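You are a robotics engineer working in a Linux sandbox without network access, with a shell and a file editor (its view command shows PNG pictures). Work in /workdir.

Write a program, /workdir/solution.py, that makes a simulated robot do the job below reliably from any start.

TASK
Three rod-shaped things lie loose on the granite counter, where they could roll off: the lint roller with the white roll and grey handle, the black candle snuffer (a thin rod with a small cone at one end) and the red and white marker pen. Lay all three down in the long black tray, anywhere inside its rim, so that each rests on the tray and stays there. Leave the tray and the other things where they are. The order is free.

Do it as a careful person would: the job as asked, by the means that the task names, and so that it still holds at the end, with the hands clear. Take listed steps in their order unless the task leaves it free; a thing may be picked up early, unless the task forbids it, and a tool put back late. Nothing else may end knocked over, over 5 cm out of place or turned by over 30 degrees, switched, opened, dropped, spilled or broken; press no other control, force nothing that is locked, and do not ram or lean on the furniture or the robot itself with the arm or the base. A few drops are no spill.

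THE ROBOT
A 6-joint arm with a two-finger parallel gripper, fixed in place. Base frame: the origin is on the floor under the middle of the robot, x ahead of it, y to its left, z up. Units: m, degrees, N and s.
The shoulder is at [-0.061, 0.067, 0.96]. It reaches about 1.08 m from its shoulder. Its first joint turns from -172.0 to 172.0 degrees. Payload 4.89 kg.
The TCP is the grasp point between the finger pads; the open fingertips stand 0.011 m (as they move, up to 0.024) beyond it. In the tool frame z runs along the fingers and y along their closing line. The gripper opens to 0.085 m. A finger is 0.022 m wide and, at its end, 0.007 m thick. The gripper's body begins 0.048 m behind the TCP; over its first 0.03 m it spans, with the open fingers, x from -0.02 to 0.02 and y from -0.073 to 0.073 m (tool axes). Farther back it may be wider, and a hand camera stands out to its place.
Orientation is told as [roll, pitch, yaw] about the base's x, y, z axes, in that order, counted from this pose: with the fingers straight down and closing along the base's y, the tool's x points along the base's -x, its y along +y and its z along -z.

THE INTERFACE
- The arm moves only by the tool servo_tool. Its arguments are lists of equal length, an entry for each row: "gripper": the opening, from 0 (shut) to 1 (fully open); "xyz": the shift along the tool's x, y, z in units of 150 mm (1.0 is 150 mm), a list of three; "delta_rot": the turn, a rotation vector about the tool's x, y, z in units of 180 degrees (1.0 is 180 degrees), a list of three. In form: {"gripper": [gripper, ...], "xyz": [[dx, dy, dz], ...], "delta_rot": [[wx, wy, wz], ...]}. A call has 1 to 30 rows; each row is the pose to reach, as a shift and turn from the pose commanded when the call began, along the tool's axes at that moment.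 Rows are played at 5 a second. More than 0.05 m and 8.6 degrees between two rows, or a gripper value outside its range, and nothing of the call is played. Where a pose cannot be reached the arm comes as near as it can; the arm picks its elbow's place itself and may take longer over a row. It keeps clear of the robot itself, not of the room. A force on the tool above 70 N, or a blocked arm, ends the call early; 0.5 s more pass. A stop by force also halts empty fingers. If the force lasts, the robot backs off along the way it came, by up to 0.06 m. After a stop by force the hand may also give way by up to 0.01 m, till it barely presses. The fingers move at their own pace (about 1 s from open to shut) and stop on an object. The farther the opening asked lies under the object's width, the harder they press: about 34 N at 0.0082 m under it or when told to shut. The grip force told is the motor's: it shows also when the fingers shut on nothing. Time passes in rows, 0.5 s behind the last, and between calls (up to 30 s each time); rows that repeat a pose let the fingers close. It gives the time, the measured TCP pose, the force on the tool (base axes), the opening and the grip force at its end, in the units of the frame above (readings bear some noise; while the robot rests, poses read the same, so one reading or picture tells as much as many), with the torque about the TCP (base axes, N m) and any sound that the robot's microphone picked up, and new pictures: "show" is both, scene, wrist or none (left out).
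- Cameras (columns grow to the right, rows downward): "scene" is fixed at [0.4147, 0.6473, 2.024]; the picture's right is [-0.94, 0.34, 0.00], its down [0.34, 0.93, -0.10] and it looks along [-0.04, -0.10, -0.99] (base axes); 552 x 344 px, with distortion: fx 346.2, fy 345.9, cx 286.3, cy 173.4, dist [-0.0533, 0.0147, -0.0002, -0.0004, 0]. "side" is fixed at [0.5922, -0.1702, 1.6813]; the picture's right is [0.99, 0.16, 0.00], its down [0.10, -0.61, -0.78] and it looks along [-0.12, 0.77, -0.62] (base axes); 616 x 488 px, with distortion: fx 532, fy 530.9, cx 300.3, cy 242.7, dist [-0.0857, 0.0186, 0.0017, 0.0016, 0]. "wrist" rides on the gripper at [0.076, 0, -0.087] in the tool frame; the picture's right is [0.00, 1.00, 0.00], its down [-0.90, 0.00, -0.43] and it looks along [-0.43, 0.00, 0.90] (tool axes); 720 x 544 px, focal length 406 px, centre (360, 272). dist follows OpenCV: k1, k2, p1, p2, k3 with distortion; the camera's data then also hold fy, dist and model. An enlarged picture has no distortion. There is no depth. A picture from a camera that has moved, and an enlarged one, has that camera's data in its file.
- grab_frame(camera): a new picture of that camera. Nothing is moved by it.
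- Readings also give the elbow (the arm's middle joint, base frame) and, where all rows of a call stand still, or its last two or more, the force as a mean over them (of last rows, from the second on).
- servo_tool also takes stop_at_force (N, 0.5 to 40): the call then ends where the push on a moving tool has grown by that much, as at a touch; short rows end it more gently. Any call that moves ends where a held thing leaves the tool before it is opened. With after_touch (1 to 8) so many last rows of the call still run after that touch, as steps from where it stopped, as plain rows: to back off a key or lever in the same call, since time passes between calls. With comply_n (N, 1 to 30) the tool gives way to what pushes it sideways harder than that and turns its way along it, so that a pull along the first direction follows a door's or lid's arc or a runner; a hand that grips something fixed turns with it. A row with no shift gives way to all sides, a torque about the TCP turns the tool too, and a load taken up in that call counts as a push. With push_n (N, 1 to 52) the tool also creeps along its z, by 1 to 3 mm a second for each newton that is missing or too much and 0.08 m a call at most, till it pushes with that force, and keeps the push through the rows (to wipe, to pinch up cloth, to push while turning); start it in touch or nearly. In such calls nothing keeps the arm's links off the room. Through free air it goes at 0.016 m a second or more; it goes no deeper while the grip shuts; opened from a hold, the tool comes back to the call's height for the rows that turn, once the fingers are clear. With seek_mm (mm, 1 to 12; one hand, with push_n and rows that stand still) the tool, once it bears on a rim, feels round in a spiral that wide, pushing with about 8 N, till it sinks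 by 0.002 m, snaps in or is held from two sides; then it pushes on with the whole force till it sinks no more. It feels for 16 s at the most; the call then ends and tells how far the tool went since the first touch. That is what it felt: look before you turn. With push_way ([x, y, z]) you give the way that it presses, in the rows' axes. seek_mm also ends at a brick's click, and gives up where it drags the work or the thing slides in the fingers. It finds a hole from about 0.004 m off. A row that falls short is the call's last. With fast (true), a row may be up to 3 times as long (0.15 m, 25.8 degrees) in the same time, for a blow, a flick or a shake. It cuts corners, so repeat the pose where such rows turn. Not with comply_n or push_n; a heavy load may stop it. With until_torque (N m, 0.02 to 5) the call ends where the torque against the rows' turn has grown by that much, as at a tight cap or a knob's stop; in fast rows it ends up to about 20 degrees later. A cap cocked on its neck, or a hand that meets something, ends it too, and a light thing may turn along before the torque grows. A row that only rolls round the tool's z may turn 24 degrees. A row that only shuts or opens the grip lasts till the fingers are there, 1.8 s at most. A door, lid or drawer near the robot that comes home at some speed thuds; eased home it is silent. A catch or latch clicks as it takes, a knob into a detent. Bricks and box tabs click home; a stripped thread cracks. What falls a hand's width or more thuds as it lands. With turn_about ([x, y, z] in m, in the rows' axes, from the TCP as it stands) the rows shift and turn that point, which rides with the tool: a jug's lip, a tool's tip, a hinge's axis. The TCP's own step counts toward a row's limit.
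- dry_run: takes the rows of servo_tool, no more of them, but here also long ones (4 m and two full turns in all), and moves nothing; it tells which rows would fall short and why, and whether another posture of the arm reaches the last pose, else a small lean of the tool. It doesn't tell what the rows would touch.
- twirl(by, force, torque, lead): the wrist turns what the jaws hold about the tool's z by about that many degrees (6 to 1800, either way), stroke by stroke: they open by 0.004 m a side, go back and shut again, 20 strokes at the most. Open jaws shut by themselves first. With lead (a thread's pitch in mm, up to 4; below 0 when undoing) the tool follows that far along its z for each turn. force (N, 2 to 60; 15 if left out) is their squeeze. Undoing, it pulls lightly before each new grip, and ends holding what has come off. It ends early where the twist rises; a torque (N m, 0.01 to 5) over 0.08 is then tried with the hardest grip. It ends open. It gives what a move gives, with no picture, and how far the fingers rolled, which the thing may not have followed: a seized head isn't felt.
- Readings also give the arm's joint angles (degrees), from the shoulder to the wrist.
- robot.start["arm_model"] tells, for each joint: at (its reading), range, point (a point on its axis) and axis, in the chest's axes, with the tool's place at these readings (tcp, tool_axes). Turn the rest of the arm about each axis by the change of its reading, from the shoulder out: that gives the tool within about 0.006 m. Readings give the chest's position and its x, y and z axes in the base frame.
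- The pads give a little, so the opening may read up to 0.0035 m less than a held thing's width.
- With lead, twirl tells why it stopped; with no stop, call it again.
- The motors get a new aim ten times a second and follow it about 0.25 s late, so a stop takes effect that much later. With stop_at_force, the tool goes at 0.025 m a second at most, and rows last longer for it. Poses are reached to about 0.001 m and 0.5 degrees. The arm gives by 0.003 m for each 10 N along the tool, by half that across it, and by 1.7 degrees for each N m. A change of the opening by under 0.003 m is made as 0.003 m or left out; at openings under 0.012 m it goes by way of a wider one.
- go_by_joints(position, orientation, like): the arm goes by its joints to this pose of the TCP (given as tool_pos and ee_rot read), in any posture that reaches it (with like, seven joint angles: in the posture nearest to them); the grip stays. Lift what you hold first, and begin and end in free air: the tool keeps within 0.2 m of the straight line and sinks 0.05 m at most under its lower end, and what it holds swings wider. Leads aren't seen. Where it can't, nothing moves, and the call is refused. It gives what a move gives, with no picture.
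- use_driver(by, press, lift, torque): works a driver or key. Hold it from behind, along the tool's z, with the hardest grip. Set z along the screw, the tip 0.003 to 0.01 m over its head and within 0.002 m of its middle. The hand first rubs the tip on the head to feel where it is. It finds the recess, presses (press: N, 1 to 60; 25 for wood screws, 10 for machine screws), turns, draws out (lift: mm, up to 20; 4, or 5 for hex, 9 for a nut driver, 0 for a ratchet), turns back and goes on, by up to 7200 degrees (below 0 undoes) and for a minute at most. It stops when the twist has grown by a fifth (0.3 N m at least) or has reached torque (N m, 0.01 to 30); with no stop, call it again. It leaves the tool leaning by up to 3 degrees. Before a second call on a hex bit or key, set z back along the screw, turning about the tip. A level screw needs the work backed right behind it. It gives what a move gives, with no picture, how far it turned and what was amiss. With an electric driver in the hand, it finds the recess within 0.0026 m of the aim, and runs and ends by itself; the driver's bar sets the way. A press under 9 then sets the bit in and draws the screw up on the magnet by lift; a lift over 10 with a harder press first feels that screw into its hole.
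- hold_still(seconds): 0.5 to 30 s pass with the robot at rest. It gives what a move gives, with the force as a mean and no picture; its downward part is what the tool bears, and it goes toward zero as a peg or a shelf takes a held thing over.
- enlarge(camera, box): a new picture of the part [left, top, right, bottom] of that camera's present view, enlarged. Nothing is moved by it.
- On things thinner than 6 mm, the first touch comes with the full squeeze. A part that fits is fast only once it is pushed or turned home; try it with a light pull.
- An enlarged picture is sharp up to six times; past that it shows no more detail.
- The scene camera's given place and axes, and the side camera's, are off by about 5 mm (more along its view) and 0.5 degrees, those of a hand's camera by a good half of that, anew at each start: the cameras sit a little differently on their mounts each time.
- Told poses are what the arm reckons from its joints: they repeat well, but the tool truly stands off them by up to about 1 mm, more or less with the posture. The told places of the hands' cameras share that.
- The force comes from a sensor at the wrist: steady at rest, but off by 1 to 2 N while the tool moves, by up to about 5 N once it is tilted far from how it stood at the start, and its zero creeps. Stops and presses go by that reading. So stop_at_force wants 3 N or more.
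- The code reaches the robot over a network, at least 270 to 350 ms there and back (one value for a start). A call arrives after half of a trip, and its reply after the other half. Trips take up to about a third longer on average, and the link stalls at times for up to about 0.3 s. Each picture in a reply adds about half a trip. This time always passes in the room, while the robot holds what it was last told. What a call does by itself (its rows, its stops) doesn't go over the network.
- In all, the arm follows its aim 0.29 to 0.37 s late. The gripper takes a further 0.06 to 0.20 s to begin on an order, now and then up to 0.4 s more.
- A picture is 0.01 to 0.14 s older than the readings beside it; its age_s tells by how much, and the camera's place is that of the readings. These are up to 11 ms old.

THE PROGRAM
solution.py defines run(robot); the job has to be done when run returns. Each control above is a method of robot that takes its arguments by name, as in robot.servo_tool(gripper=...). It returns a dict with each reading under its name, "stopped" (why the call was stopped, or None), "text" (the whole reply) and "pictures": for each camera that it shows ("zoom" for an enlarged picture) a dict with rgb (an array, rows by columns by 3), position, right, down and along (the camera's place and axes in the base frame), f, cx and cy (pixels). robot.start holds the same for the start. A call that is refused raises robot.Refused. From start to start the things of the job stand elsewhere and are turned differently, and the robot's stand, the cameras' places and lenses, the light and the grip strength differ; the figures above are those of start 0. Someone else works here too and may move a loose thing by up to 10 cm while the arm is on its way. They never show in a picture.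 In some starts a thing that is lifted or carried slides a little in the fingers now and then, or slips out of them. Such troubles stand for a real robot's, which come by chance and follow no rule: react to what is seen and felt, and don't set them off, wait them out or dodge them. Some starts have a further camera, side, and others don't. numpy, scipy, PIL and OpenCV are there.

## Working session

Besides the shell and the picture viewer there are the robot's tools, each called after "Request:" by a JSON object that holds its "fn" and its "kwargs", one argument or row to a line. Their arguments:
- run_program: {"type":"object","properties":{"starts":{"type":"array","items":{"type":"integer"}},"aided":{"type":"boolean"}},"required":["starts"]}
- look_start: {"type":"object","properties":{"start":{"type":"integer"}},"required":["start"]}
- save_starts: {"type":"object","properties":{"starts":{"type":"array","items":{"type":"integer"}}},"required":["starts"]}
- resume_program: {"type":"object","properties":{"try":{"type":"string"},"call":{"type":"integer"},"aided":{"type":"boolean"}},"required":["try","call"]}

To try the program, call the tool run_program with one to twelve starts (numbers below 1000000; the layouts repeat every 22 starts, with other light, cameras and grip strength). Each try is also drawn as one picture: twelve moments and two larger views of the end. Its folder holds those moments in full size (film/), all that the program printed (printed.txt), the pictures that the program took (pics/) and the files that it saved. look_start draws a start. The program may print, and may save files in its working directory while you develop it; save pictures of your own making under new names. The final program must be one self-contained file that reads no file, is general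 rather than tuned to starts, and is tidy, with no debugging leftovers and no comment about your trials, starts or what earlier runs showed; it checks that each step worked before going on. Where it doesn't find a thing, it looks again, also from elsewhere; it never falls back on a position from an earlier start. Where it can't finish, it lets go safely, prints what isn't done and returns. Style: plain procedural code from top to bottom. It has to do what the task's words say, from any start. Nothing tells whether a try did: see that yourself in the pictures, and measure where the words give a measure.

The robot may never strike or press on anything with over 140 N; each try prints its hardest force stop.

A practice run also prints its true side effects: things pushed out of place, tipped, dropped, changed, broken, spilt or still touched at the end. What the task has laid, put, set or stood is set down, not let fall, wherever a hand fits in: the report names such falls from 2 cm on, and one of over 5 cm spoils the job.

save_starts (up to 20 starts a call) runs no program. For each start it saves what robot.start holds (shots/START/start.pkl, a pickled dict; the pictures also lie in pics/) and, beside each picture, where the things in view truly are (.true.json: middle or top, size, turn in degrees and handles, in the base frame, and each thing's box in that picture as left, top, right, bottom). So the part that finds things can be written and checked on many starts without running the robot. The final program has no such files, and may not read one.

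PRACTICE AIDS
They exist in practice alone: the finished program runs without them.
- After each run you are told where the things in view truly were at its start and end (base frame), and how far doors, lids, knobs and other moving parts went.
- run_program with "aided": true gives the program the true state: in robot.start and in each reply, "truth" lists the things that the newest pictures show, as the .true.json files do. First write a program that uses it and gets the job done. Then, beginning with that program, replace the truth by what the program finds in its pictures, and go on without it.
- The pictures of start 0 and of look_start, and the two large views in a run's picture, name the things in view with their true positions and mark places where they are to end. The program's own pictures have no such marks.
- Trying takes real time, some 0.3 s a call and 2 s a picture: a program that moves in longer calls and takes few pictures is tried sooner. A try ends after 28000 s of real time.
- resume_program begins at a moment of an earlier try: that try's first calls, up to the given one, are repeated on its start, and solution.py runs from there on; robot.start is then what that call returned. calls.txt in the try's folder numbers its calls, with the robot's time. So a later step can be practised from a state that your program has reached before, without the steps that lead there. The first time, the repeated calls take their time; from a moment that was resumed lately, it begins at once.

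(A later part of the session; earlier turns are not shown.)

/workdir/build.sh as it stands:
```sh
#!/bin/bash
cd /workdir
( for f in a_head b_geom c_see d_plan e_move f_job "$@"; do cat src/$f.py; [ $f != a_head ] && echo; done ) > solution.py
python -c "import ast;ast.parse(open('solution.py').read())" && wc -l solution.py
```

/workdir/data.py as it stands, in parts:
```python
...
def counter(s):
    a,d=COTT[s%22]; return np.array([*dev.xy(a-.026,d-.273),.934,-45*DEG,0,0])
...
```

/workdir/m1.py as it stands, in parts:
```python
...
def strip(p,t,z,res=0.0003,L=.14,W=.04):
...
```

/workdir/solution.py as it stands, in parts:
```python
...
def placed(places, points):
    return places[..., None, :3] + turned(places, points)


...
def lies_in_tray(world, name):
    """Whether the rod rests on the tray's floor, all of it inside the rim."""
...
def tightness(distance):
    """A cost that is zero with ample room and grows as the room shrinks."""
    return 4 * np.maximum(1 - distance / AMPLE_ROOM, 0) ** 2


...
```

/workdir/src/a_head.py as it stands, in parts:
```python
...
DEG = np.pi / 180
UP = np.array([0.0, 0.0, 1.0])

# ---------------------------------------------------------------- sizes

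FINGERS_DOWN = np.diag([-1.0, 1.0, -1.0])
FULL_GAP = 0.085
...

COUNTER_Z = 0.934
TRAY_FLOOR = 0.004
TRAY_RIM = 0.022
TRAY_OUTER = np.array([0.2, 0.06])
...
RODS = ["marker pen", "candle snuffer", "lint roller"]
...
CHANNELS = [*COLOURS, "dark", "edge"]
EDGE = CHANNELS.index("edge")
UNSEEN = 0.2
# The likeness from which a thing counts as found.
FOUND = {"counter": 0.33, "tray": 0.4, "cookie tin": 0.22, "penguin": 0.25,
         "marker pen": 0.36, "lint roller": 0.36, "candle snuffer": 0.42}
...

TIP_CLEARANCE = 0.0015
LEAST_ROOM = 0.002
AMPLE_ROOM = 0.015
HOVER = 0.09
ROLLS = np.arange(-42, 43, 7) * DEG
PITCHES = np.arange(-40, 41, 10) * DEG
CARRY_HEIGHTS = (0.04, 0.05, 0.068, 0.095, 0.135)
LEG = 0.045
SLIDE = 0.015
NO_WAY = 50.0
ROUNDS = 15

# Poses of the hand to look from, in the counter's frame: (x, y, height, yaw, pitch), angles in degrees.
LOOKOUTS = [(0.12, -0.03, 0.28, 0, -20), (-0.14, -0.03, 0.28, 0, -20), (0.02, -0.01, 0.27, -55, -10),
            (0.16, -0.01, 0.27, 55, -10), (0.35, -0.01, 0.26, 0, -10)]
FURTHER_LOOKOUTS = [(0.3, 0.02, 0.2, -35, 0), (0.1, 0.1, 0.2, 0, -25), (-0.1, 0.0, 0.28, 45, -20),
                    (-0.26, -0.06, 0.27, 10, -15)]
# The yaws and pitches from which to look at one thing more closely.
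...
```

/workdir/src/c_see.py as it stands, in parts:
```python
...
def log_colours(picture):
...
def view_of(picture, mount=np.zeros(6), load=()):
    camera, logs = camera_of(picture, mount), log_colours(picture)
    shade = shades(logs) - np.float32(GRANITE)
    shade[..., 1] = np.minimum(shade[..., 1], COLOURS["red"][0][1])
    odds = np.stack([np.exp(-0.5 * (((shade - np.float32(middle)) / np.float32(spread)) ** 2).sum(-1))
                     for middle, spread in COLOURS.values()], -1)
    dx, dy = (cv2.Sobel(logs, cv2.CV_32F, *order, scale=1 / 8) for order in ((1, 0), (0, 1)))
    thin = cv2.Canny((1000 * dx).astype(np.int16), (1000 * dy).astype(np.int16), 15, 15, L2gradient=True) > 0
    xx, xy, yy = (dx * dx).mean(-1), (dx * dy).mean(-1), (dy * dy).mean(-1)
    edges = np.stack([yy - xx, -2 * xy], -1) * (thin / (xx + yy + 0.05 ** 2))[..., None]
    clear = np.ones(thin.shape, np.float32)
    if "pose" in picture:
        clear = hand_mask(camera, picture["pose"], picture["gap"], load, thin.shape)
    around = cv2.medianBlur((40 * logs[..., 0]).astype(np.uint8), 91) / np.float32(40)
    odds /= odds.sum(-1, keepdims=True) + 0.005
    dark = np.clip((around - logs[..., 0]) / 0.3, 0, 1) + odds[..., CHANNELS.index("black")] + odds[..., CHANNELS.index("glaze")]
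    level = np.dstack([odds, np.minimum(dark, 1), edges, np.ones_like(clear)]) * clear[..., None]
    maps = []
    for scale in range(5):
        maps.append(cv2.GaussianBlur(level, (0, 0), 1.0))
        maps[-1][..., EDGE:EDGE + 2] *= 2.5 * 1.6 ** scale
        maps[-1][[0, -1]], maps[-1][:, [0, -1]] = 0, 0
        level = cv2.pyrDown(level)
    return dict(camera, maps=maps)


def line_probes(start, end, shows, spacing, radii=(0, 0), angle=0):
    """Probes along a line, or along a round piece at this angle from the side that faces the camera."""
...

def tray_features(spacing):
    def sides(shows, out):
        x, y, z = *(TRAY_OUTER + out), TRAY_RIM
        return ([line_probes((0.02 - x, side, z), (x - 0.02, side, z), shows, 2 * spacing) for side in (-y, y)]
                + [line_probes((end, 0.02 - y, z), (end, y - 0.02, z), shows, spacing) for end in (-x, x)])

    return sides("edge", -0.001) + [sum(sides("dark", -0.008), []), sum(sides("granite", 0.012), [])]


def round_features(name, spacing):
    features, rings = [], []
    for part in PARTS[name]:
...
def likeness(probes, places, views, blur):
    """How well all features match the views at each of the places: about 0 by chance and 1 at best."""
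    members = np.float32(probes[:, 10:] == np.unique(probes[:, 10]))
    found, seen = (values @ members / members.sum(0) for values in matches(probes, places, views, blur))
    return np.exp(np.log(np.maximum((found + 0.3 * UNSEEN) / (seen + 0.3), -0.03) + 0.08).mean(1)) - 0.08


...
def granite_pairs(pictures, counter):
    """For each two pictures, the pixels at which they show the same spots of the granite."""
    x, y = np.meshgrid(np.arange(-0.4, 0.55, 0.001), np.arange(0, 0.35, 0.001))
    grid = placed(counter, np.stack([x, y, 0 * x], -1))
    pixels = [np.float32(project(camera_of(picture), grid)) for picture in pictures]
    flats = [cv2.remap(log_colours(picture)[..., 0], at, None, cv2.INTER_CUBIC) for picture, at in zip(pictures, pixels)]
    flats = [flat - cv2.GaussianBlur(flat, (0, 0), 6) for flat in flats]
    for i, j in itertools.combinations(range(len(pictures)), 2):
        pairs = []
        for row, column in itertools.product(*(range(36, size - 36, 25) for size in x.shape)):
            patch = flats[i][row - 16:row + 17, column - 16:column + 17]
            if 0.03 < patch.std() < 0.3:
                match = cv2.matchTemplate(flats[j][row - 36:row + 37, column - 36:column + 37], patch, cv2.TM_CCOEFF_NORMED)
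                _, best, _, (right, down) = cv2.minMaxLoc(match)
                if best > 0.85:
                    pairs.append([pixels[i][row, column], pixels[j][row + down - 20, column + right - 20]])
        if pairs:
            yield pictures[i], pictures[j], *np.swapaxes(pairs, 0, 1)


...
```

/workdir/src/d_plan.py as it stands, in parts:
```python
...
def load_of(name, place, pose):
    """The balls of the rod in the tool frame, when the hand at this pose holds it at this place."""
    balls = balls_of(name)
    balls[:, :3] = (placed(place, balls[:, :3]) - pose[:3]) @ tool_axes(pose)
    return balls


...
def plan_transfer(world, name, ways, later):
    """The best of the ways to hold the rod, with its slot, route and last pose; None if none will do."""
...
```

```bash
cd /workdir && cat src/d_plan.py
```

```text
# ---------------------------------------------------------------- planning


def between(corners):
    """Poses at short steps along straight legs through the corners."""
    legs = []
    for start, goal in zip(corners, corners[1:]):
        steps = max(np.linalg.norm(goal[:3] - start[:3]) / 0.012, abs(goal[3:] - start[3:]).max() / (5 * DEG))
        legs.append(np.linspace(start, goal, int(steps) + 2))
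    return np.vstack(legs)


def stops_along(start, route):
    """The route, cut into legs in which no part of a held rod moves far."""
    stops = []
    for here, goal in zip([start, *route], route):
        sweep = np.linalg.norm(goal[:3] - here[:3]) + 0.1 * np.linalg.norm(goal[3:] - here[3:])
        stops += list(np.linspace(here, goal, int(sweep / LEG) + 2)[1:])
    return stops


def plan_route(world, start, goal, gap, without=(), load=None):
    """The poses to pass on the way to the goal, straight or by a detour; none if there is no way."""
    prisms = obstacles(world, without)
    wanted = min(0.008, robot_room(np.array([start, goal]), gap, prisms, load).min() - 0.001)
    if robot_room(between([start, goal]), gap, prisms, load).min() >= wanted:
        return [goal]
    rises = (0, 0.03, 0.07, 0.15) if load is None else (0, 0.03)
    shifts = np.array(list(itertools.product((0, -0.06, 0.06), (0, -0.04, 0.04, -0.1, -0.2), rises)))
    shifts = turned(world["counter"], shifts[np.argsort(np.linalg.norm(shifts, axis=1) + 3 * shifts[:, 2])])
    routes = []
    for shift, way, turns in itertools.product(shifts, (0.5, 0.25, 0.75, 0.05, 0.95), ((0, 0), (1, 1), (0, 1))):
        vias = [start + np.array([way] * 3 + [turn] * 3) * (goal - start) + np.r_[shift, 0, 0, 0] for turn in turns]
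        if load is None or local(world["counter"], vias[0][:3])[1] > 0.04:
            routes.append([start, *vias, goal])
    routes = np.array(routes).reshape(-1, 4, 6)
    for share, leg in itertools.product((0.5, 0.8, 0.2), (1, 0, 2)):
        if len(routes):
            poses = routes[:, leg] + share * (routes[:, leg + 1] - routes[:, leg])
            routes = routes[robot_room(poses, gap, prisms, load) >= wanted]
    for route in routes[:40]:
        if robot_room(between(route), gap, prisms, load).min() >= wanted:
            return list(route[1:])
    return []


def width_at(name, spot):
    return 2 * axis_at(name, spot)[2]


def release_gap(width):
    return max(width + 0.009, 0.014)


def facing_out(poses):
    """The same poses, with their yaws counted near the direction in which the arm reaches."""
    ahead = np.arctan2(poses[..., 1], poses[..., 0])
    poses[..., 3] = ahead + wrap(poses[..., 3] - ahead)
    return poses


def grip_poses(name, place, grips):
    """The hand's poses that hold the rod at its place by the grips (n, 5) of one spot."""
    _, yaw, roll, pitch, setback = grips.T
    point, way, _ = axis_at(name, grips[0, 0])
    x, y, z = turned(place, way)
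    square = np.arctan2(y, x) + np.arcsin(np.clip(z / np.hypot(x, y) * np.tan(roll) * np.cos(yaw), -1, 1))
    poses = np.c_[np.tile(placed(place, [point]), (len(grips), 1)), square + yaw, roll, pitch]
    return backed_off(facing_out(poses), setback[:, None])


def poses_for(slots, place, pose):
    """The hand's poses that bring a thing to the slots, if at this pose it holds it at this place."""
    turn = axes_of(slots) @ axes_of(place).T
    angles = Rotation.from_matrix(turn @ tool_axes(pose) @ FINGERS_DOWN).as_euler("ZXY")
    return facing_out(np.c_[slots[:, :3] + turn @ (pose[:3] - place[:3]), angles])


def load_of(name, place, pose):
    """The balls of the rod in the tool frame, when the hand at this pose holds it at this place."""
    balls = balls_of(name)
    balls[:, :3] = (placed(place, balls[:, :3]) - pose[:3]) @ tool_axes(pose)
    return balls


def list_grips(world, name, without=()):
    """Distinct ways to take the rod, the best first: dicts of cost, grip, opening, pose, place and load."""
    place, others = world[name], obstacles(world, [name, *without])
    deepest, found = min(0.018, nearest_rest(name, place)[0] + 0.004), []
    for spot, spare in itertools.product(SPOTS[name], (0.018, 0.009)):
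        width = width_at(name, spot)
        gap = max(width + spare, 0.014)
        grips = np.array(list(itertools.product([spot], (0, np.pi), ROLLS, PITCHES, [0])))
        poses = grip_poses(name, place, grips)
        lowest = poses[:, 2] - np.maximum(tip_drop(poses, gap), tip_drop(poses, width))
        setback = (ground_under(world, poses) + TIP_CLEARANCE - lowest) / -tool_axes(poses)[:, 2, 2]
        grips[:, 4] = np.maximum(setback, tip_depth(width) - deepest)
        bite = np.maximum(tip_depth(width) - grips[:, 4], 1e-4)
        poses = grip_poses(name, place, grips)
        free = np.min([robot_room(backed_off(poses, back), gap, others) for back in (0, 0.02, 0.045)]
                      + [robot_room(backed_off(poses, HOVER), FULL_GAP, others),
                         robot_room(raised(poses, CARRY_HEIGHTS[0]), width, others),
                         room(on_hand(poses, hand_balls(gap)), prisms_of(name, place))], 0)
        cost = (tightness(free) + 45 * abs(spot - SPOTS[name][0]) + 60 * (0.018 - spare) + 0.006 / bite
                + 3 * grips[:, 2] ** 2 + 2 * grips[:, 3] ** 2)
        found += [{"name": name, "cost": cost[i], "grip": grips[i], "width": width, "gap": gap, "pose": poses[i]}
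                  for i in np.flatnonzero((free > LEAST_ROOM) & (bite > 0.0015))]
    distinct = []
    for way in sorted(found, key=lambda way: way["cost"]):
        if len(distinct) < 24 and all(abs(way["grip"] - other["grip"]).dot([0, 1, 1.2, 1, 0]) > 0.16 for other in distinct):
            distinct.append(dict(way, place=place, load=load_of(name, place, way["pose"])))
    return distinct


def list_slots(world, name, others):
    """Places for the rod in the tray, its balls and the fingertips' at each, and what each place costs."""
    balls = balls_of(name)
    reach = TRAY_INNER[0] - (abs(balls[:, 0]) + balls[:, 3]).max() - 0.016
    yaws = np.add.outer((0, 180), (-6, -3, 0, 3, 6)).ravel() * DEG
    slots = spread_over(raised(world["tray"], TRAY_FLOOR), np.linspace(-reach, reach, 5), np.linspace(-0.03, 0.03, 11),
                        yaws, nearest_rest(name, world[name]))
    point, _, radius = axis_at(name, SPOTS[name][0])
    beside = np.outer((-1, 1), Rotation.from_euler("x", -slots[0, 5]).apply([0, radius + 0.005, 0]))
    balls = np.vstack([balls, np.c_[point + beside, (0.008, 0.008)]])
    balls = np.concatenate([placed(slots, balls[:, :3]), np.tile(balls[:, 3:], (len(slots), 1, 1))], -1)
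    free = room(balls, others)
    cost = tightness(free)
    if name == "lint roller":  # best at the near end, so that it need not pass over the others
        distance = np.linalg.norm(slots[:, :2] - world[name][:2], axis=1)
        cost += 10 * (distance - distance.min())
    fit = free >= min(0.006, free.max() - 0.002)
    return slots[fit], balls[fit].astype(np.float32), cost[fit]


def list_layings(world, name, ways, others):
    """What it costs to lay the rod in each slot by each way of holding it, and the hand's pose for that."""
    slots, balls, slot_cost = list_slots(world, name, others)
    held, costs, poses = [], [], []
    for way in ways:
        lean = way["grip"][2] * np.cos(way["grip"][1])
        for spin in sorted({0, lean, 2 * lean}) if name in ROUND else [0]:
            pose = poses_for(slots, world[name] + [0, 0, 0, 0, 0, spin], way["pose"])
            fall = np.maximum(COUNTER_Z + TRAY_FLOOR + tip_drop(pose, release_gap(way["width"])) - pose[:, 2], 0)
            pose[:, 2] += fall
            free = np.minimum(robot_room(pose, release_gap(way["width"]), others, way["load"]),
                              robot_room(raised(pose, CARRY_HEIGHTS[1]), way["width"], others))
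            cost = way["cost"] + slot_cost + tightness(free) + 3 * pose[:, 4] ** 2 + 0.3 * abs(pose[:, 3] - way["pose"][3])
            held.append(way)
            costs.append(np.where((fall < 0.01) & (free > LEAST_ROOM), cost + 600 * fall, NO_WAY))
            poses.append(pose)
    return {"slots": slots, "balls": balls, "ways": held, "costs": np.array(costs), "poses": np.array(poses)}


def cost_of_the_rest(layings):
    """For each slot of the first rod, the cost of the best way to lay the later rods beside it."""
    total = np.zeros([len(laying["slots"]) for laying in layings], np.float32)
    for i, later in enumerate(layings[1:], 1):
        total += later["costs"].min(0).reshape([-1 if k == i else 1 for k in range(len(layings))])
        xs, ys, _, radii = np.moveaxis(later["balls"], -1, 0)
        for j, earlier in enumerate(layings[:i]):
            apart = np.ones((total.shape[j], total.shape[i]), np.float32)
            for x, y, _, radius in earlier["balls"][:, :-2].transpose(1, 2, 0)[..., None, None]:
                apart = np.minimum(apart, (np.sqrt((x - xs) ** 2 + (y - ys) ** 2) - radius - radii).min(-1))
            total += tightness(apart).reshape([total.shape[k] if k in (i, j) else 1 for k in range(len(layings))])
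    return total.reshape(len(total), -1).min(1)


def plan_carry(world, way, goal):
    """The lowest clear route for the held rod to a pose right above the goal; empty if there is none."""
    name, start, load, width = way["name"], way["pose"], way["load"], way["width"]
    others = obstacles(world, [name])
    lowest = (on_hand(start[None], load)[0, :, 2] - load[:, 3]).min() - COUNTER_Z
    for height in CARRY_HEIGHTS:
        lifted, above = raised(start, max(height - lowest, 0.015)), raised(goal, height - TRAY_FLOOR)
        lifts = robot_room(between([start, lifted]), width, others, load)
        sinks = robot_room(between([above, goal]), width, others, load)
        if lifts.min() < min(lifts[0], LEAST_ROOM) - 0.001 or sinks.min() < 0.001:
            break
        route = min(lifts[-1], sinks[0]) > 0.005 and plan_route(world, lifted, above, width, [name], load)
        if route:
            return [lifted] + route
    return []


def plan_transfer(world, name, ways, later):
    """The best of the ways to hold the rod, with its slot, route and last pose; None if none will do."""
    others = obstacles(world, [name, *later])
    layings = [list_layings(world, name, ways, others)] if ways else []
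    for other in later:
        grips = list_grips(world, other, RODS)
        layings += [list_layings(world, other, grips, others)] if ways and grips else []
    if not layings:
        return None
    first = layings[0]
    costs = np.where(first["costs"] < NO_WAY, first["costs"] + cost_of_the_rest(layings), np.inf)
    plans = []
    for _ in range(25):
        row, slot = np.unravel_index(np.argmin(costs), costs.shape)
        if len(plans) == 4 or costs[row, slot] >= min([plan["cost"] for plan in plans], default=np.inf):
            break
        way, goal = first["ways"][row], first["poses"][row, slot]
        route = plan_carry(world, way, goal)
        if route:
            extra_height = max(pose[2] for pose in route) - goal[2] - CARRY_HEIGHTS[0]
            plans.append(dict(way, cost=costs[row, slot] + 40 * max(extra_height, 0), slot=first["slots"][slot],
                              route=route, goal=goal))
        costs[row, abs(first["poses"][row] - goal).dot([1, 1, 0, 0.1, 0, 0]) < 0.06] = np.inf
    return min(plans, key=lambda plan: plan["cost"], default=None)
```

```bash
cd /workdir && cat src/e_move.py src/f_job.py; cat src/x_log.py; cat summ.py tr.sh
```

```text
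# ---------------------------------------------------------------- moving


def hand_pose(job):
    reading = job["reading"]
    yaw, roll, pitch = Rotation.from_euler("xyz", reading["ee_rot"], degrees=True).as_euler("ZXY")
    bearing = reading["joint angles"][0] * DEG
    return np.r_[reading["tool_pos"], bearing + wrap(yaw - bearing), roll, pitch]


def play(job, poses, gaps, **options):
    """Send the poses as rows; tells whether all of them were played."""
    gaps = np.broadcast_to(gaps, len(poses))
    for first in range(0, len(poses), 30):
        here, rows = hand_pose(job), poses[first:first + 30]
        axes = tool_axes(here)
        try:
            job["reading"] = job["robot"].servo_tool(
                gripper=(gaps[first:first + 30] / FULL_GAP).tolist(),
                xyz=((rows[:, :3] - here[:3]) @ axes / 0.15).tolist(),
                delta_rot=(Rotation.from_matrix(axes.T @ tool_axes(rows)).as_rotvec() / np.pi).tolist(),
                **options)
        except job["robot"].Refused as refusal:
            print("A move was refused:", refusal)
            return False
        if job["reading"]["stopped"]:
            return False
    return True


def move(job, goal, gap, step=0.04, **options):
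    """Go straight to the goal, starting and ending softly, by at most this step in a row."""
    start = hand_pose(job)
    turn = np.linalg.norm(goal[3:] - start[3:]) + abs(goal[4:] - start[4:]).max()
    rows = max(np.linalg.norm(goal[:3] - start[:3]) / step, turn / (7.5 * DEG))
    speeds = np.ones(int(rows) + 3)
    speeds[[0, -1]], speeds[[1, -2]] = 0.3, 0.7
    shares = np.r_[np.cumsum(speeds) / speeds.sum(), 1]
    return play(job, start + shares[:, None] * (goal - start), gap, **options)


def follow(job, route, gap, step=0.04):
    return all(abs(pose - hand_pose(job)).max() < 0.004 or move(job, pose, gap, step) for pose in route)


def set_gap(job, gaps):
    """Stand still and take the fingers through these openings."""
    play(job, np.tile(hand_pose(job), (len(gaps), 1)), np.array(gaps))


def travel(job, world, goal):
    """Take the open, empty hand to the goal; tells whether it got there."""
    route = plan_route(world, hand_pose(job), goal, FULL_GAP)
    return bool(route) and follow(job, route, FULL_GAP)


def take_picture(job):
    picture = job["robot"].grab_frame(camera="wrist")["pictures"]["wrist"]
    return dict(picture, pose=hand_pose(job), gap=job["reading"]["finger_gap"])


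def look(job, load=()):
    return view_of(take_picture(job), job["mount"], load)


def look_from(job, world, lookouts, back=0.0):
    """Take a picture from each of the lookouts that the hand can get to, keeping this far back from it."""
    counter, spots = world["counter"], np.array(lookouts, float)
    poses = np.c_[placed(counter, spots[:, :3]), counter[3] + (90 + spots[:, 3]) * DEG, 0 * spots[:, 3], spots[:, 4] * DEG]
    poses = backed_off(facing_out(poses), back)
    poses = poses[robot_room(poses, FULL_GAP, obstacles(world)) > 0.005]
    return [take_picture(job) for pose in poses if travel(job, world, pose)]

# ---------------------------------------------------------------- the job
# The world holds the place of each thing that has been found.


def find_counter(job, world):
    """Place the counter roughly, without moving; tells whether it was found."""
    robot, views = job["robot"], []
    places = np.vstack([spread_over(np.array([0, 0, COUNTER_Z, yaw, 0, 0]), np.arange(-0.3, 0.31, 0.03),
                                    np.arange(0.4, 1.0, 0.025), [0]) for yaw in np.arange(0, 360, 3) * DEG])
    for camera in ["scene", *robot.start["pictures"]]:
        views.append(view_of(robot.grab_frame(camera=camera)["pictures"][camera]))
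        place, score = climb("counter", search("counter", places, views, 0.008), views, [(0.016, 40), *STAGES[:2]])
        if score > FOUND["counter"]:
            world["counter"] = place
            return True
    return False


def survey(job, world):
    """Look over the counter and place all things anew, looking from more sides where that is needed."""
    pictures = look_from(job, world, LOOKOUTS) or [take_picture(job)]
    first = "mount" not in job
    if first:
        job["mount"] = calibrate(pictures, world["counter"])
    views, further = [view_of(picture, job["mount"]) for picture in pictures], None
    if first:
        shifts = np.arange(-0.04, 0.041, 0.01)
        around = spread_over(world["counter"], shifts, shifts, np.arange(-2, 3) * DEG)
        world["counter"], _ = climb("counter", around, views, STAGES)
    for name in [*STANDING, "tray", *RODS]:
        place, score = locate(world, name, views)
        if score < FOUND[name] and further is None:
            further = look_from(job, world, FURTHER_LOOKOUTS)
            views += [view_of(picture, job["mount"]) for picture in further]
            place, score = locate(world, name, views)
        world[name] = place
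        if name in RODS and tuple(place[4:]) != RESTS[name][0][1:]:
            spot = local(world["counter"], place[:3])
            closer = look_from(job, world, [(*spot, *angles) for angles in CLOSER_LOOKS], 0.17)
            world[name], score = locate(world, name, views + [view_of(picture, job["mount"]) for picture in closer])
        if score < FOUND[name]:
            del world[name]


def unchanged(job, world, wanted, load=()):
    """Whether a new picture shows the wanted thing at its place, and no other clearly away from its own."""
    views = [look(job, load)]
    shifts = np.arange(-0.11, 0.111, 0.01)
    for name, place in world.items():
        if name != "counter" and not (len(load) and name in RODS):
            yaws = [0] if name in STANDING else np.arange(-42, 43, 7) * DEG
            around = spread_over(place * [1, 1, 1, 1, 0, 0], shifts, shifts, yaws, (0, *place[4:]))
            _, there = climb(name, search(name, around, views, 0.004), views, STAGES[1:])
            _, here = climb(name, place[None], views, STAGES[-1:])
            if there > here + (0.12 if name == wanted else 0.3):
                return False
    return True


def next_plan(job, world):
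    """The plan for the next rod that can be laid; None if there is none."""
    if "tray" not in world:
        return None
    left = [name for name in RODS if name in world and not (name in job["laid"] and lies_in_tray(world, name))]
    for name in sorted(left, key=lambda name: -ground_under(world, world[name])):
        ways = list_grips(world, name)
        for way, missed in itertools.product(ways, job["missed"]):
            way["cost"] += 2 * (abs(way["pose"] - missed).dot([1, 1, 1, 0.1, 0.1, 0.1]) < 0.015)
        plan = plan_transfer(world, name, ways, [other for other in left if other != name and not lies_in_tray(world, other)])
        if plan:
            return plan
    return None


def holds(job, plan):
    return abs(job["reading"]["finger_gap"] - plan["width"]) < max(0.3 * plan["width"], 0.003)


def let_go(job, world, gap):
    """Open the fingers a little, draw them back as far as there is room, and open them fully."""
    set_gap(job, [gap, gap])
    here = hand_pose(job)
    ways_out = np.array([backed_off(here, HOVER), backed_off(here, 0.06), raised(here, 0.05), backed_off(here, 0.03)])
    move(job, ways_out[np.minimum(robot_room(ways_out, FULL_GAP, obstacles(world)), 0.006).argmax()], gap, 0.015)
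    set_gap(job, [FULL_GAP])


def take(job, world, plan):
    """Go to the rod and grip it; tells whether it is held as planned."""
    name, gap = plan["name"], plan["gap"]
    if travel(job, world, backed_off(plan["pose"], HOVER)) and unchanged(job, world, name):
        set_gap(job, [gap])
        if move(job, plan["pose"], gap, 0.005, stop_at_force=6) and unchanged(job, world, name):
            set_gap(job, [0, 0])
            if holds(job, plan) and unchanged(job, world, name):
                held = carried(plan["place"], plan["pose"], hand_pose(job))
                plan.update(outline=outline_of(name, held, look(job)), sag=0.0)
                return True
        let_go(job, world, gap)
    job["missed"].append(plan["pose"])
    return False


def sags_further(job, plan):
    """Look whether the held rod has swung in the fingers and hangs lower than is allowed for; if so, allow for it."""
    name, pose = plan["name"], hand_pose(job)
    place = carried(plan["place"], plan["pose"], pose)
    slid = slid_place(name, place, pose, plan["outline"], look(job))
    if slid is None:
        return False
    plan["slid"] = (slid, pose)
    sag = underside(name, place) - underside(name, slid)
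    if sag < plan["sag"] + 0.01:
        return False
    plan.update(sag=sag, load=np.vstack([plan["load"], load_of(name, slid, pose)]))
    return True


def carry(job, world, plan, route, goal):
    """Take the held rod along the route, leg by leg, and higher if it sags; tells whether it is above the goal."""
    stops = stops_along(hand_pose(job), route)
    while stops:
        if not (move(job, stops.pop(0), 0, 0.025) and holds(job, plan)):
            return False
        if sags_further(job, plan):
            route = plan_carry(world, dict(plan, pose=hand_pose(job)), raised(goal, plan["sag"]))
            stops = stops_along(hand_pose(job), route)
    return bool(route)


def lower(job, plan, goal):
    """Lower the held rod until it bears; tells whether that was near the goal."""
    move(job, raised(goal, 0.008), 0, 0.005, stop_at_force=4)
    if holds(job, plan):
        move(job, raised(goal, -0.012), 0, 0.001, stop_at_force=3)
    return holds(job, plan) and hand_pose(job)[2] < goal[2] + SLIDE


def set_down(job, world, plan, goal):
    """Set the held rod down, levelling it first if it lands on a sagging end; tells whether it rests at the goal."""
    if lower(job, plan, goal):
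        return True
    if not holds(job, plan) or "slid" not in plan:
        return False
    level = poses_for(carried(plan["place"], plan["pose"], goal)[None], *plan["slid"])[0]
    free = robot_room(between([hand_pose(job), level]), plan["width"], obstacles(world, [plan["name"]])).min()
    return free > 0 and move(job, raised(level, 0.02), 0, 0.005) and lower(job, plan, level)


def put_back(job, world, plan):
    """Set the held rod down where it was taken or, with no way back, right below the hand."""
    route = plan_carry(world, dict(plan, pose=hand_pose(job)), raised(plan["pose"], plan["sag"]))
    carry(job, world, plan, route, plan["pose"])
    below = hand_pose(job)
    below[2] = plan["pose"][2]
    if holds(job, plan):
        set_down(job, world, plan, below)


def lay(job, world, plan):
    """Carry the held rod to its slot and set it down; tells whether all went as planned."""
    name = plan["name"]
    job["laid"].discard(name)
    arrived = carry(job, world, plan, plan["route"], plan["goal"]) and unchanged(job, world, "tray", plan["load"])
    if arrived and set_down(job, world, plan, plan["goal"]):
        world[name] = plan["slot"]
        job["laid"].add(name)
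    elif holds(job, plan):
        put_back(job, world, plan)
    let_go(job, world, release_gap(plan["width"]))
    return name in job["laid"] and unchanged(job, world, name)


def run(robot):
    job, world = {"robot": robot, "reading": robot.start, "laid": set(), "missed": []}, {}
    if not find_counter(job, world):
        print("Not done: the counter was not found, so nothing was laid in the tray.")
        return
    survey(job, world)
    stuck = 0
    for _ in range(ROUNDS):
        plan = next_plan(job, world)
        if not plan:
            stuck += 1
            if stuck > 3 or all(lies_in_tray(world, name) for name in RODS):
                break
            if stuck > 1:  # what is in the tray may be in the way, so it is laid anew
                job["laid"].clear()
        while plan and take(job, world, plan) and lay(job, world, plan):
            plan = next_plan(job, world)
        survey(job, world)
    for name in ["tray", *RODS]:
        if name not in world:
            print(f"Not done: the {name} was not found.")
        elif name in RODS:
            print(f"The {name} lies in the tray." if lies_in_tray(world, name) else f"Not done: the {name} does not lie in the tray.")
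import pickle, time
np.set_printoptions(precision=4, suppress=True, linewidth=200)
NAMES = {"long black tray": "tray", "tall cookie tin": "cookie tin", "pottery penguin": "penguin"}
LOG, TAG, TRUTH = [], ["start"], {}
TRACE = open('trace.txt', 'w')


def say(*a):
    print(*a, file=TRACE, flush=True)


def brief(world):
    c = world["counter"]
    return "; ".join(f"{n[:4]} {(local(c, p[:3]) * 1000).round()} {(np.r_[wrap(p[3] - c[3]), p[4], wrap(p[5])] / DEG).round()}" for n, p in world.items() if n != "counter")


def traced(f):
    def g(job, *a, **k):
        what = a[1] if f.__name__ == "unchanged" else ""
        TAG.append(f.__name__ + " " + what); t = time.process_time(); n0 = len(LOG); SCORES.clear()
        out = f(job, *a, **k)
        TAG.pop(); r = job["reading"]; shown = out
        if isinstance(out, dict):
            shown = f'{out["name"]} c={out["cost"]:.1f} grip {out["grip"]} gap {out["gap"]:.3f} pose {out["pose"]} slot {local(a[0]["tray"], out["slot"][:3])[:2]} h {max(p[2] for p in out["route"]) - out["pose"][2]:.3f}'
        if f.__name__ == "survey":
            shown = f"pics {n0}-{len(LOG)} " + brief(a[0]) + " scores " + " ".join(f"{n[:4]} {s:.2f}" for n, s in LOCATED)
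            LOCATED.clear()
        if f.__name__ == "unchanged":
            shown = f"{out} pic {n0} " + " ".join(f"{a[0][:4]} {b[1]:.2f}/{a[1]:.2f}" for a, b in zip(SCORES[::2], SCORES[1::2]))
        say(" " * len(TAG) + f"[{r['time_s']}] {f.__name__} {what} -> {shown} | gap {r['finger_gap']} F {r['contact_force']} z {r['tool_pos'][2]} cpu {time.process_time() - t:.1f}")
        return out
    return g


_take_picture, _play, _run, _climb, _locate = take_picture, play, run, climb, locate
SCORES, LOCATED = [], []


def climb(name, *a, **k):
    out = _climb(name, *a, **k)
    SCORES.append((name, out[1]))
    return out


def locate(world, name, views):
    out = _locate(world, name, views)
    LOCATED.append((name, out[1]))
    return out


def take_picture(job):
    r = job["robot"].grab_frame(camera="wrist")
    p = dict(r["pictures"]["wrist"], pose=hand_pose(job), gap=job["reading"]["finger_gap"])
    TRUTH.update({NAMES.get(t["name"], t["name"]): t for t in r.get("truth", [])})
    LOG.append(dict(tag=TAG[-1], pic=dict(p, rgb=cv2.imencode(".png", p["rgb"])[1]), truth=r.get("truth", []), pose=p["pose"], gap=p["gap"],
                    world={k: np.array(v) for k, v in WORLD[0].items()}))
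    return p


def play(job, poses, gaps, **options):
    out = _play(job, poses, gaps, **options)
    if not out:
        say("      stopped:", str(job["reading"]["stopped"])[:60], job["reading"]["contact_force"], "short by", (poses[-1] - hand_pose(job))[:3])
    return out


_slid_place, _sags_further, _matches, LAST = slid_place, sags_further, matches, [None]


def matches(*a):
    LAST[0] = _matches(*a)
    return LAST[0]


def slid_place(name, place, pose, outline, view):
    out = _slid_place(name, place, pose, outline, view)
    s = (LAST[0][0].sum(1) / max(len(outline), 40)).reshape(9, 9, 31); i, j, k = np.unravel_index(s.argmax(), s.shape)
    say(f"        leg pic {len(LOG) - 1} {name[:4]} n {len(outline)} dx {2 * i - 8} dz {2 * j - 4} turn {3 * k - 45} best {s.max():.2f} gain {s.max() - s[:, :, 13:18].max():.2f}", "SLID" if out is not None else "")
    LOG[-1].update(outline=outline, place=place, name=name)
    return out


def sags_further(job, plan):
    out = _sags_further(job, plan)
    if out:
        say("      SAG", plan["sag"])
    return out


WORLD, JOB = [{}], [{}]
_find_counter = find_counter


def find_counter(job, world):
    WORLD[0], JOB[0] = world, job
    return _find_counter(job, world)


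def run(robot):
    global survey, unchanged, next_plan, take, lay, set_down, put_back, carry, lower
    survey, unchanged, next_plan, take, lay, set_down, put_back, carry, lower = map(traced, (survey, unchanged, next_plan, take, lay, set_down, put_back, carry, lower))
    try:
        _run(robot)
    finally:
        pickle.dump(dict(log=LOG, world=WORLD[0], mount=JOB[0].get("mount")), open("log.pkl", "wb"))
import sys,glob,re
for d in sorted(glob.glob(f'runs/{sys.argv[1]}_start*'),key=lambda d:int(d.split('start')[1])):
    T=open(d+'/trace.txt').read().splitlines(); print('==',d)
    for i,l in enumerate(T):
        if ('-> False' in l and ('unchanged' in l or 'set_down' in l)) or 'put_back' in l or ('stopped' in l and 'set_down  -> True' not in T[min(i+1,len(T)-1)]) or ('survey' in l and (len(sys.argv)>2 or int(re.search(r'pics (\d+)-(\d+)',l)[2])-int(re.search(r'pics (\d+)-(\d+)',l)[1])!=5)):
            print(l.split('| gap')[0][:420])
        elif 'stopped' in l:
            z=float(l.split('short by')[1].strip(' []').split()[-1])
            if not -0.016<z<-0.008: print('   set down off by',round(-z-.012,4),T[i+2].split('->')[0])
    S=[l for l in T if 'survey' in l]
    sc={}
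    for l in S:
        for n,v in re.findall(r'(\w{4}) (\d\.\d\d)',l.split('scores')[1].split('|')[0]): sc[n]=min(sc.get(n,1),float(v))
    mg=[float(b)-float(a) for l in T if 'unchanged' in l and '-> True' in l for n,a,b in re.findall(r'(\w{4}) (-?\d\.\d\d)/(\d\.\d\d)',l) if n==l.split('unchanged ')[1][:4]]
    mo=[float(b)-float(a) for l in T if 'unchanged' in l and '-> True' in l for n,a,b in re.findall(r'(\w{4}) (-?\d\.\d\d)/(\d\.\d\d)',l) if n!=l.split('unchanged ')[1][:4]]
    print('   surveys',len(S),'min scores',sc,f'margins {max(mg):.2f} {max(mo):.2f}')
for d in "$@"; do echo == $d; grep -v "unchanged.*True\|survey\|take  -> True\|lay  -> True\|carry  -> True\|lower  -> True" runs/$d/trace.txt | sed 's/| gap.*//; s/leg pic//; s/stopped: stopped//; s/the force on the tool changed by as much/force/' | cut -c1-130 | awk '/ n [0-9]+ dx/ && !/SLID/ {printf "%s ", $10; p=1; next} {if(p) print ""; p=0; print}'; done
```

```bash
cd /workdir && cp -r src src_v5 && ./build.sh && awk 'length>120{print FILENAME": "FNR": "length}' src/[a-f]_*.py; python - <<'E'
import ast,re,collections
s=open('/workdir/solution.py').read()
t=ast.parse(s)
names=[]
for n in t.body:
    if isinstance(n,ast.FunctionDef): names.append(n.name)
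    if isinstance(n,ast.Assign):
        for x in ast.walk(n.targets[0]):
            if isinstance(x,ast.Name): names.append(x.id)
c=collections.Counter(x.id for x in ast.walk(t) if isinstance(x,ast.Name) and isinstance(x.ctx,ast.Load))
print([n for n in names if c[n]==0]); print([n for n in names if c[n]==1])
for f in t.body:
    if isinstance(f,ast.FunctionDef):
        st={x.id for x in ast.walk(f) if isinstance(x,ast.Name) and isinstance(x.ctx,ast.Store)}|{a.arg for a in f.args.args}
        ld={x.id for x in ast.walk(f) if isinstance(x,ast.Name) and isinstance(x.ctx,ast.Load)}
        u=st-ld-{'_'}
        if u: print(f.name,u)
E
python -m pyflakes --version; python -m pycodestyle --version; ls runs | tail -20; cat w21.py
```

```text
1113 solution.py
src/c_see.py: 66: 129
src/c_see.py: 262: 121
src/c_see.py: 269: 124
src/d_plan.py: 111: 124
src/d_plan.py: 148: 123
src/e_move.py: 70: 123
src/f_job.py: 70: 126
src/f_job.py: 197: 134
['UP', 'run']
['WRIST_LINK', 'WRIST_SIDE', 'ARM_SIDE', 'HAND_LENGTH', 'BACK_WALL', 'FURNITURE', 'GRANITE', 'UNSEEN', 'SURE', 'TIP_CLEARANCE', 'AMPLE_ROOM', 'ROLLS', 'PITCHES', 'LEG', 'ROUNDS', 'LOOKOUTS', 'FURTHER_LOOKOUTS', 'CLOSER_LOOKS', 'finger_balls', 'arm_at', 'shades', 'hand_mask', 'ring_probes', 'counter_features', 'tray_features', 'round_features', 'outline_of', 'slid_place', 'granite_pairs', 'calibrate', 'width_at', 'list_slots', 'cost_of_the_rest', 'plan_transfer', 'follow', 'find_counter', 'take', 'sags_further', 'put_back', 'lay']
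010_start8
011_start14
011_start15
011_start16
011_start17
011_start18
011_start19
011_start20
011_start21
011_start25
011_start31
011_start33
012_start12
012_start19
012_start21
012_start25
012_start4
013_start1
013_start16
013_start18
exec(open('t_see.py').read())
import sys
sub=SETS[int(sys.argv[1])::int(sys.argv[2])]
def dist(n,p,G):
    E=[[-.08,0,0],[.08,0,.03*(n=='candle snuffer')]] if n not in STANDING else [[0,0,0]]
    d=np.linalg.norm(placed(G,E)-placed(p,E),axis=-1).max(-1)
    return d if n!='tray' else min(d,np.linalg.norm(placed(G,E[::-1])-placed(p,E),axis=-1).max(-1))
for S in sub:
  V=[view_of(p,S['mount']) for p in pics(S)]; W=S['P']; out=f"{S['pat']} {S['s']:2d} {S['i']:2d}"; t=time.time()
  for n in sys.argv[3:] or ['tray',*STANDING,*RODS]:
    g,sg=locate(W,n,V)
    out+=f' | {n[:4]} {sg:.2f} {dist(n,W[n],g)*1000:2.0f}'+(f' {np.r_[(g[2]-.934)*1000,g[4:]/DEG].round().astype(int)}' if g[4] else '')
  print(out,f'{time.time()-t:.1f}',flush=True)
python3.13: No module named pyflakes
python3.13: No module named pycodestyle
```

```bash
cd /workdir && python - <<'E'
import re
def sub(f,a,b):
    s=open('src/'+f).read(); assert s.count(a)==1,(f,a,s.count(a)); open('src/'+f,'w').write(s.replace(a,b))
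sub('a_head.py','UP = np.array([0.0, 0.0, 1.0])\n','')
sub('a_head.py','''FINGERS_DOWN = np.diag''','''# The robot.
FINGERS_DOWN = np.diag''')
sub('a_head.py','''COUNTER_Z = 0.934
TRAY_FLOOR''','''# The height of the counter; the tray's heights above it, and its half lengths and half widths.
COUNTER_Z = 0.934
TRAY_FLOOR''')
sub('a_head.py','''UNSEEN = 0.2
# The likeness from which a thing counts as found.
''','''# What a feature that no picture shows adds to a likeness.
UNSEEN = 0.2
# The likeness from which a thing counts as found, and from which no further search is needed.
''')
sub('a_head.py','''TIP_CLEARANCE = 0.0015
LEAST_ROOM = 0.002
AMPLE_ROOM = 0.015
HOVER = 0.09
ROLLS = np.arange(-42, 43, 7) * DEG
PITCHES = np.arange(-40, 41, 10) * DEG
CARRY_HEIGHTS = (0.04, 0.05, 0.068, 0.095, 0.135)
LEG = 0.045
SLIDE = 0.015
NO_WAY = 50.0
ROUNDS = 15
''','''ROLLS = np.arange(-42, 43, 7) * DEG
PITCHES = np.arange(-40, 41, 10) * DEG

TIP_CLEARANCE = 0.0015  # between the fingertips and the ground when they grip
LEAST_ROOM = 0.002  # between the robot and anything that it is not to touch
AMPLE_ROOM = 0.015
HOVER = 0.09  # how far behind a grip its approach begins
CARRY_HEIGHTS = (0.04, 0.05, 0.068, 0.095, 0.135)  # of a carried rod's underside above the counter
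LEG = 0.045  # how far a rod is carried between two looks at it
SLIDE = 0.015  # how far a held rod may hang too low before that is allowed for
NO_WAY = 50.0  # the cost of what cannot be done
ROUNDS = 15  # how often the counter is surveyed anew at the most
''')
sub('c_see.py','''    dark = np.clip((around - logs[..., 0]) / 0.3, 0, 1) + odds[..., CHANNELS.index("black")] + odds[..., CHANNELS.index("glaze")]
''','''    dark = np.clip((around - logs[..., 0]) / 0.3, 0, 1)
    dark += odds[..., CHANNELS.index("black")] + odds[..., CHANNELS.index("glaze")]
''')
sub('c_see.py','''def tray_features(spacing):
    def sides(shows, out):
        x, y, z = *(TRAY_OUTER + out), TRAY_RIM
        return ([line_probes((0.02 - x, side, z), (x - 0.02, side, z), shows, 2 * spacing) for side in (-y, y)]
                + [line_probes((end, 0.02 - y, z), (end, y - 0.02, z), shows, spacing) for end in (-x, x)])

    return sides("edge", -0.001) + [sum(sides("dark", -0.008), []), sum(sides("granite", 0.012), [])]


def round_features(name, spacing):
''','''def rim_probes(shows, out, spacing):
    """Probes along each of the tray's four sides, this far outside its rim."""
    x, y, z = *(TRAY_OUTER + out), TRAY_RIM
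    return ([line_probes((0.02 - x, side, z), (x - 0.02, side, z), shows, 2 * spacing) for side in (-y, y)]
            + [line_probes((end, 0.02 - y, z), (end, y - 0.02, z), shows, spacing) for end in (-x, x)])


def tray_features(spacing):
    """The four edges of the rim, the dark inside and the granite around."""
    bands = [[probe for side in rim_probes(shows, out, spacing) for probe in side]
             for shows, out in (("dark", -0.008), ("granite", 0.012))]
    return rim_probes("edge", -0.001, spacing) + bands


def round_features(name, spacing):
    """The sides and the colour of each round part, and the ends of all parts."""
''')
sub('c_see.py','''    flats = [cv2.remap(log_colours(picture)[..., 0], at, None, cv2.INTER_CUBIC) for picture, at in zip(pictures, pixels)]
''','''    flats = [cv2.remap(log_colours(picture)[..., 0], at, None, cv2.INTER_CUBIC)
             for picture, at in zip(pictures, pixels)]
''')
sub('c_see.py','''                match = cv2.matchTemplate(flats[j][row - 36:row + 37, column - 36:column + 37], patch, cv2.TM_CCOEFF_NORMED)
                _, best, _, (right, down) = cv2.minMaxLoc(match)
''','''                around = flats[j][row - 36:row + 37, column - 36:column + 37]
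                _, best, _, (right, down) = cv2.minMaxLoc(cv2.matchTemplate(around, patch, cv2.TM_CCOEFF_NORMED))
''')
sub('d_plan.py','''        if len(distinct) < 24 and all(abs(way["grip"] - other["grip"]).dot([0, 1, 1.2, 1, 0]) > 0.16 for other in distinct):
            distinct.append(dict(way, place=place, load=load_of(name, place, way["pose"])))
''','''        differences = (abs(way["grip"] - other["grip"]).dot([0, 1, 1.2, 1, 0]) for other in distinct)
        if len(distinct) < 24 and all(difference > 0.16 for difference in differences):
            distinct.append(dict(way, place=place, load=load_of(name, place, way["pose"])))
''')
sub('d_plan.py','''            cost = way["cost"] + slot_cost + tightness(free) + 3 * pose[:, 4] ** 2 + 0.3 * abs(pose[:, 3] - way["pose"][3])
''','''            turn = abs(pose[:, 3] - way["pose"][3])
            cost = way["cost"] + slot_cost + tightness(free) + 3 * pose[:, 4] ** 2 + 0.3 * turn
''')
sub('e_move.py','''    poses = np.c_[placed(counter, spots[:, :3]), counter[3] + (90 + spots[:, 3]) * DEG, 0 * spots[:, 3], spots[:, 4] * DEG]
''','''    yaws, pitches = counter[3] + (90 + spots[:, 3]) * DEG, spots[:, 4] * DEG
    poses = np.c_[placed(counter, spots[:, :3]), yaws, 0 * yaws, pitches]
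''')
sub('f_job.py','''        plan = plan_transfer(world, name, ways, [other for other in left if other != name and not lies_in_tray(world, other)])
''','''        later = [other for other in left if other != name and not lies_in_tray(world, other)]
        plan = plan_transfer(world, name, ways, later)
''')
sub('f_job.py','''        elif name in RODS:
            print(f"The {name} lies in the tray." if lies_in_tray(world, name) else f"Not done: the {name} does not lie in the tray.")
''','''        elif name in RODS and not lies_in_tray(world, name):
            print(f"Not done: the {name} does not lie in the tray.")
        elif name in RODS:
            print(f"The {name} lies in the tray.")
''')
sub('f_job.py','''# The world holds the place of each thing that has been found.
''','''# The job holds the robot, its last reading, its camera's mount, the rods laid and the grips that failed.
# The world holds the place of each thing that has been found.
''')
E
cat > build.sh <<'E'
#!/bin/bash
cd /workdir
python - "$@" <<'P'
import sys,ast
parts=[open(f'src/{f}.py').read().strip('\n') for f in ['a_head','b_geom','c_see','d_plan','e_move','f_job',*sys.argv[1:]]]
s='\n\n\n'.join(parts)+'\n'
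ast.parse(s); open('solution.py','w').write(s); print(s.count('\n'),'lines')
P
E
./build.sh && awk 'length>120{print FILENAME": "FNR": "length}' solution.py; grep -n "UP\b" src/*.py; cat t_see.py | head -30; cat t_plan.py
```

```text
1131 lines
exec(''.join(open(f'src/{f}.py').read() for f in ('a_head','b_geom','c_see')))
import data,pickle,time
np.set_printoptions(precision=3,suppress=True,linewidth=200)
C=pickle.load(open('v/cal.pkl','rb'))
def true_place(n,t):
    lvl=.934 if n not in RODS or t['centre'][2]<{'marker pen':.945,'lint roller':.962,'candle snuffer':.958}[n] else .938
    return np.array([*t['centre'][:2],lvl+(RESTS[n][0][0] if n in RESTS else 0),(45 if n in STANDING else t['yaw'])*DEG,RESTS[n][0][1] if n in RESTS else 0,0])
def mk(s,e): return view_of(dict(e['pic'],pose=e['pose'],gap=e['gap']),C[s])
def maps_picture(v,sc=0):
    m=v['maps'][sc]; pal=np.array([[30,70,110],[0,160,255],[255,255,255],[150,150,150],[200,100,0],[120,0,120],[0,0,255],[0,255,0],[0,0,0]])
    a=(m[...,:EDGE]@pal).clip(0,255).astype(np.uint8)
    h=np.stack([(np.arctan2(m[...,EDGE+1],m[...,EDGE])/np.pi+1)*90,np.full(m.shape[:2],255),np.minimum(np.hypot(m[...,EDGE],m[...,EDGE+1]),1)*255],-1).astype(np.uint8)
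    return [cv2.resize(q,(640,484),interpolation=cv2.INTER_AREA if sc==0 else cv2.INTER_NEAREST) for q in (a,cv2.cvtColor(h,cv2.COLOR_HSV2BGR))]
import os,functools
SETS=pickle.load(open('v/sets.pkl','rb')) if os.path.exists('v/sets.pkl') else []
@functools.lru_cache(2)
def LOGS(pat,s): return data.log(s,pat)
def pics(S,n=5): return [e['pic'] for e in LOGS(S['pat'],S['s'])[S['i']:S['j']]][:n]
def SET(pat,s,k=-1): return [S for S in SETS if S['pat']==pat and S['s']==s][k]
def outline(v,name,place,sp=.003):
    pr=probes_of(name,sp); P=placed(place,pr[:,:3]); D=turned(place,pr[:,3:6])
    sd=unit(np.cross(D,P-v['position'])); P=P+pr[:,6:7]*(np.sin(pr[:,7:8])*sd+np.cos(pr[:,7:8])*np.cross(D,sd))
    return project(v,P),pr[:,9]
def crop(pic,mount,items,point,half=45,zoom=4,sp=.003):
    v=camera_of(pic,mount); u=project(v,np.array(point)); hx,hy=half if isinstance(half,tuple) else (half,half)
    M=np.array([[zoom,0,zoom*(hx-u[0])],[0,zoom,zoom*(hy-u[1])]])
    im=cv2.warpAffine((255*(pic['rgb'][...,::-1]/255)**.55).astype(np.uint8),M,(int(2*hx*zoom),int(2*hy*zoom)),flags=cv2.INTER_CUBIC)
    for k,(n,p) in enumerate(items):
        for q,ch in zip(*outline(v,n,p,sp)):
            if ch==EDGE and abs(q).max()<3000: cv2.circle(im,tuple(np.round(M@[*q,1]).astype(int).tolist()),1,[(255,255,0),(255,0,255),(0,255,0)][k%3],-1)
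import time,sys
exec(''.join(open(f'src/{f}.py').read() for f in ('a_head','b_geom','c_see','d_plan','e_move','f_job')))
import data,pickle
np.set_printoptions(precision=3,suppress=True,linewidth=200)
def true_world(s):
    L=pickle.load(open(data.glob.glob(f'runs/00[456]_start{s}/log.pkl')[-1],'rb'))['log']; T={}
    for e in L[:3]: T.update({data.NAMES.get(t['name'],t['name']):t for t in e['truth']})
    w={'counter':data.counter(s)}
    for n in ['tray',*STANDING,*RODS]: w[n]=np.array([*T[n]['centre'][:2],.934+(RESTS[n][0][0] if n in RESTS else 0),T[n]['yaw']*DEG,RESTS[n][0][1] if n in RESTS else 0,0])
    return w
if __name__=='__main__':
  for s in map(int,sys.argv[1:]):
    w=true_world(s); job={'laid':set(),'missed':[]}
    P=[facing_out(np.r_[placed(w['counter'],[[x,y,h]])[0],w['counter'][3]+(90+yaw)*DEG,0,pi*DEG]) for x,y,h,yaw,pi in LOOKOUTS+FURTHER_LOOKOUTS]
    print(s,'lookout room',robot_room(np.array(P),FULL_GAP,obstacles(w)),[len(plan_route(w,a,b,FULL_GAP) or []) for a,b in zip(P,P[1:])])
    for k in range(4):
        t=time.time(); p=next_plan(job,w)
        if p is None:
            if k<3: print(s,'NONE')
            break
        n=p['name'];g=p['grip']; pose=p['pose']; sl=p['slot']
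        print(s,n[:6],f'c={p["cost"]:.1f} s={g[0]:.3f} roll={g[2]/DEG:.0f} pitch={g[3]/DEG:.0f} bite={tip_depth(width_at(n,g[0]))-g[4]:.4f} gap={p["gap"]:.3f} yaw {pose[3]/DEG:.0f}->{p["goal"][3]/DEG:.0f} r{p["goal"][4]/DEG:.0f} slot',local(w['tray'],sl[:3])[:2],f'{wrap(sl[3]-w["tray"][3])/DEG:.0f} h={max(q[2] for q in p["route"])-pose[2]:.3f} n={len(p["route"])} free={room(np.c_[placed(sl,balls_of(n)[:,:3]),balls_of(n)[:,3]][None],obstacles(w,[n]))[0]:.4f} t={time.time()-t:.1f}')
        w[n]=sl; job['laid'].add(n)
```

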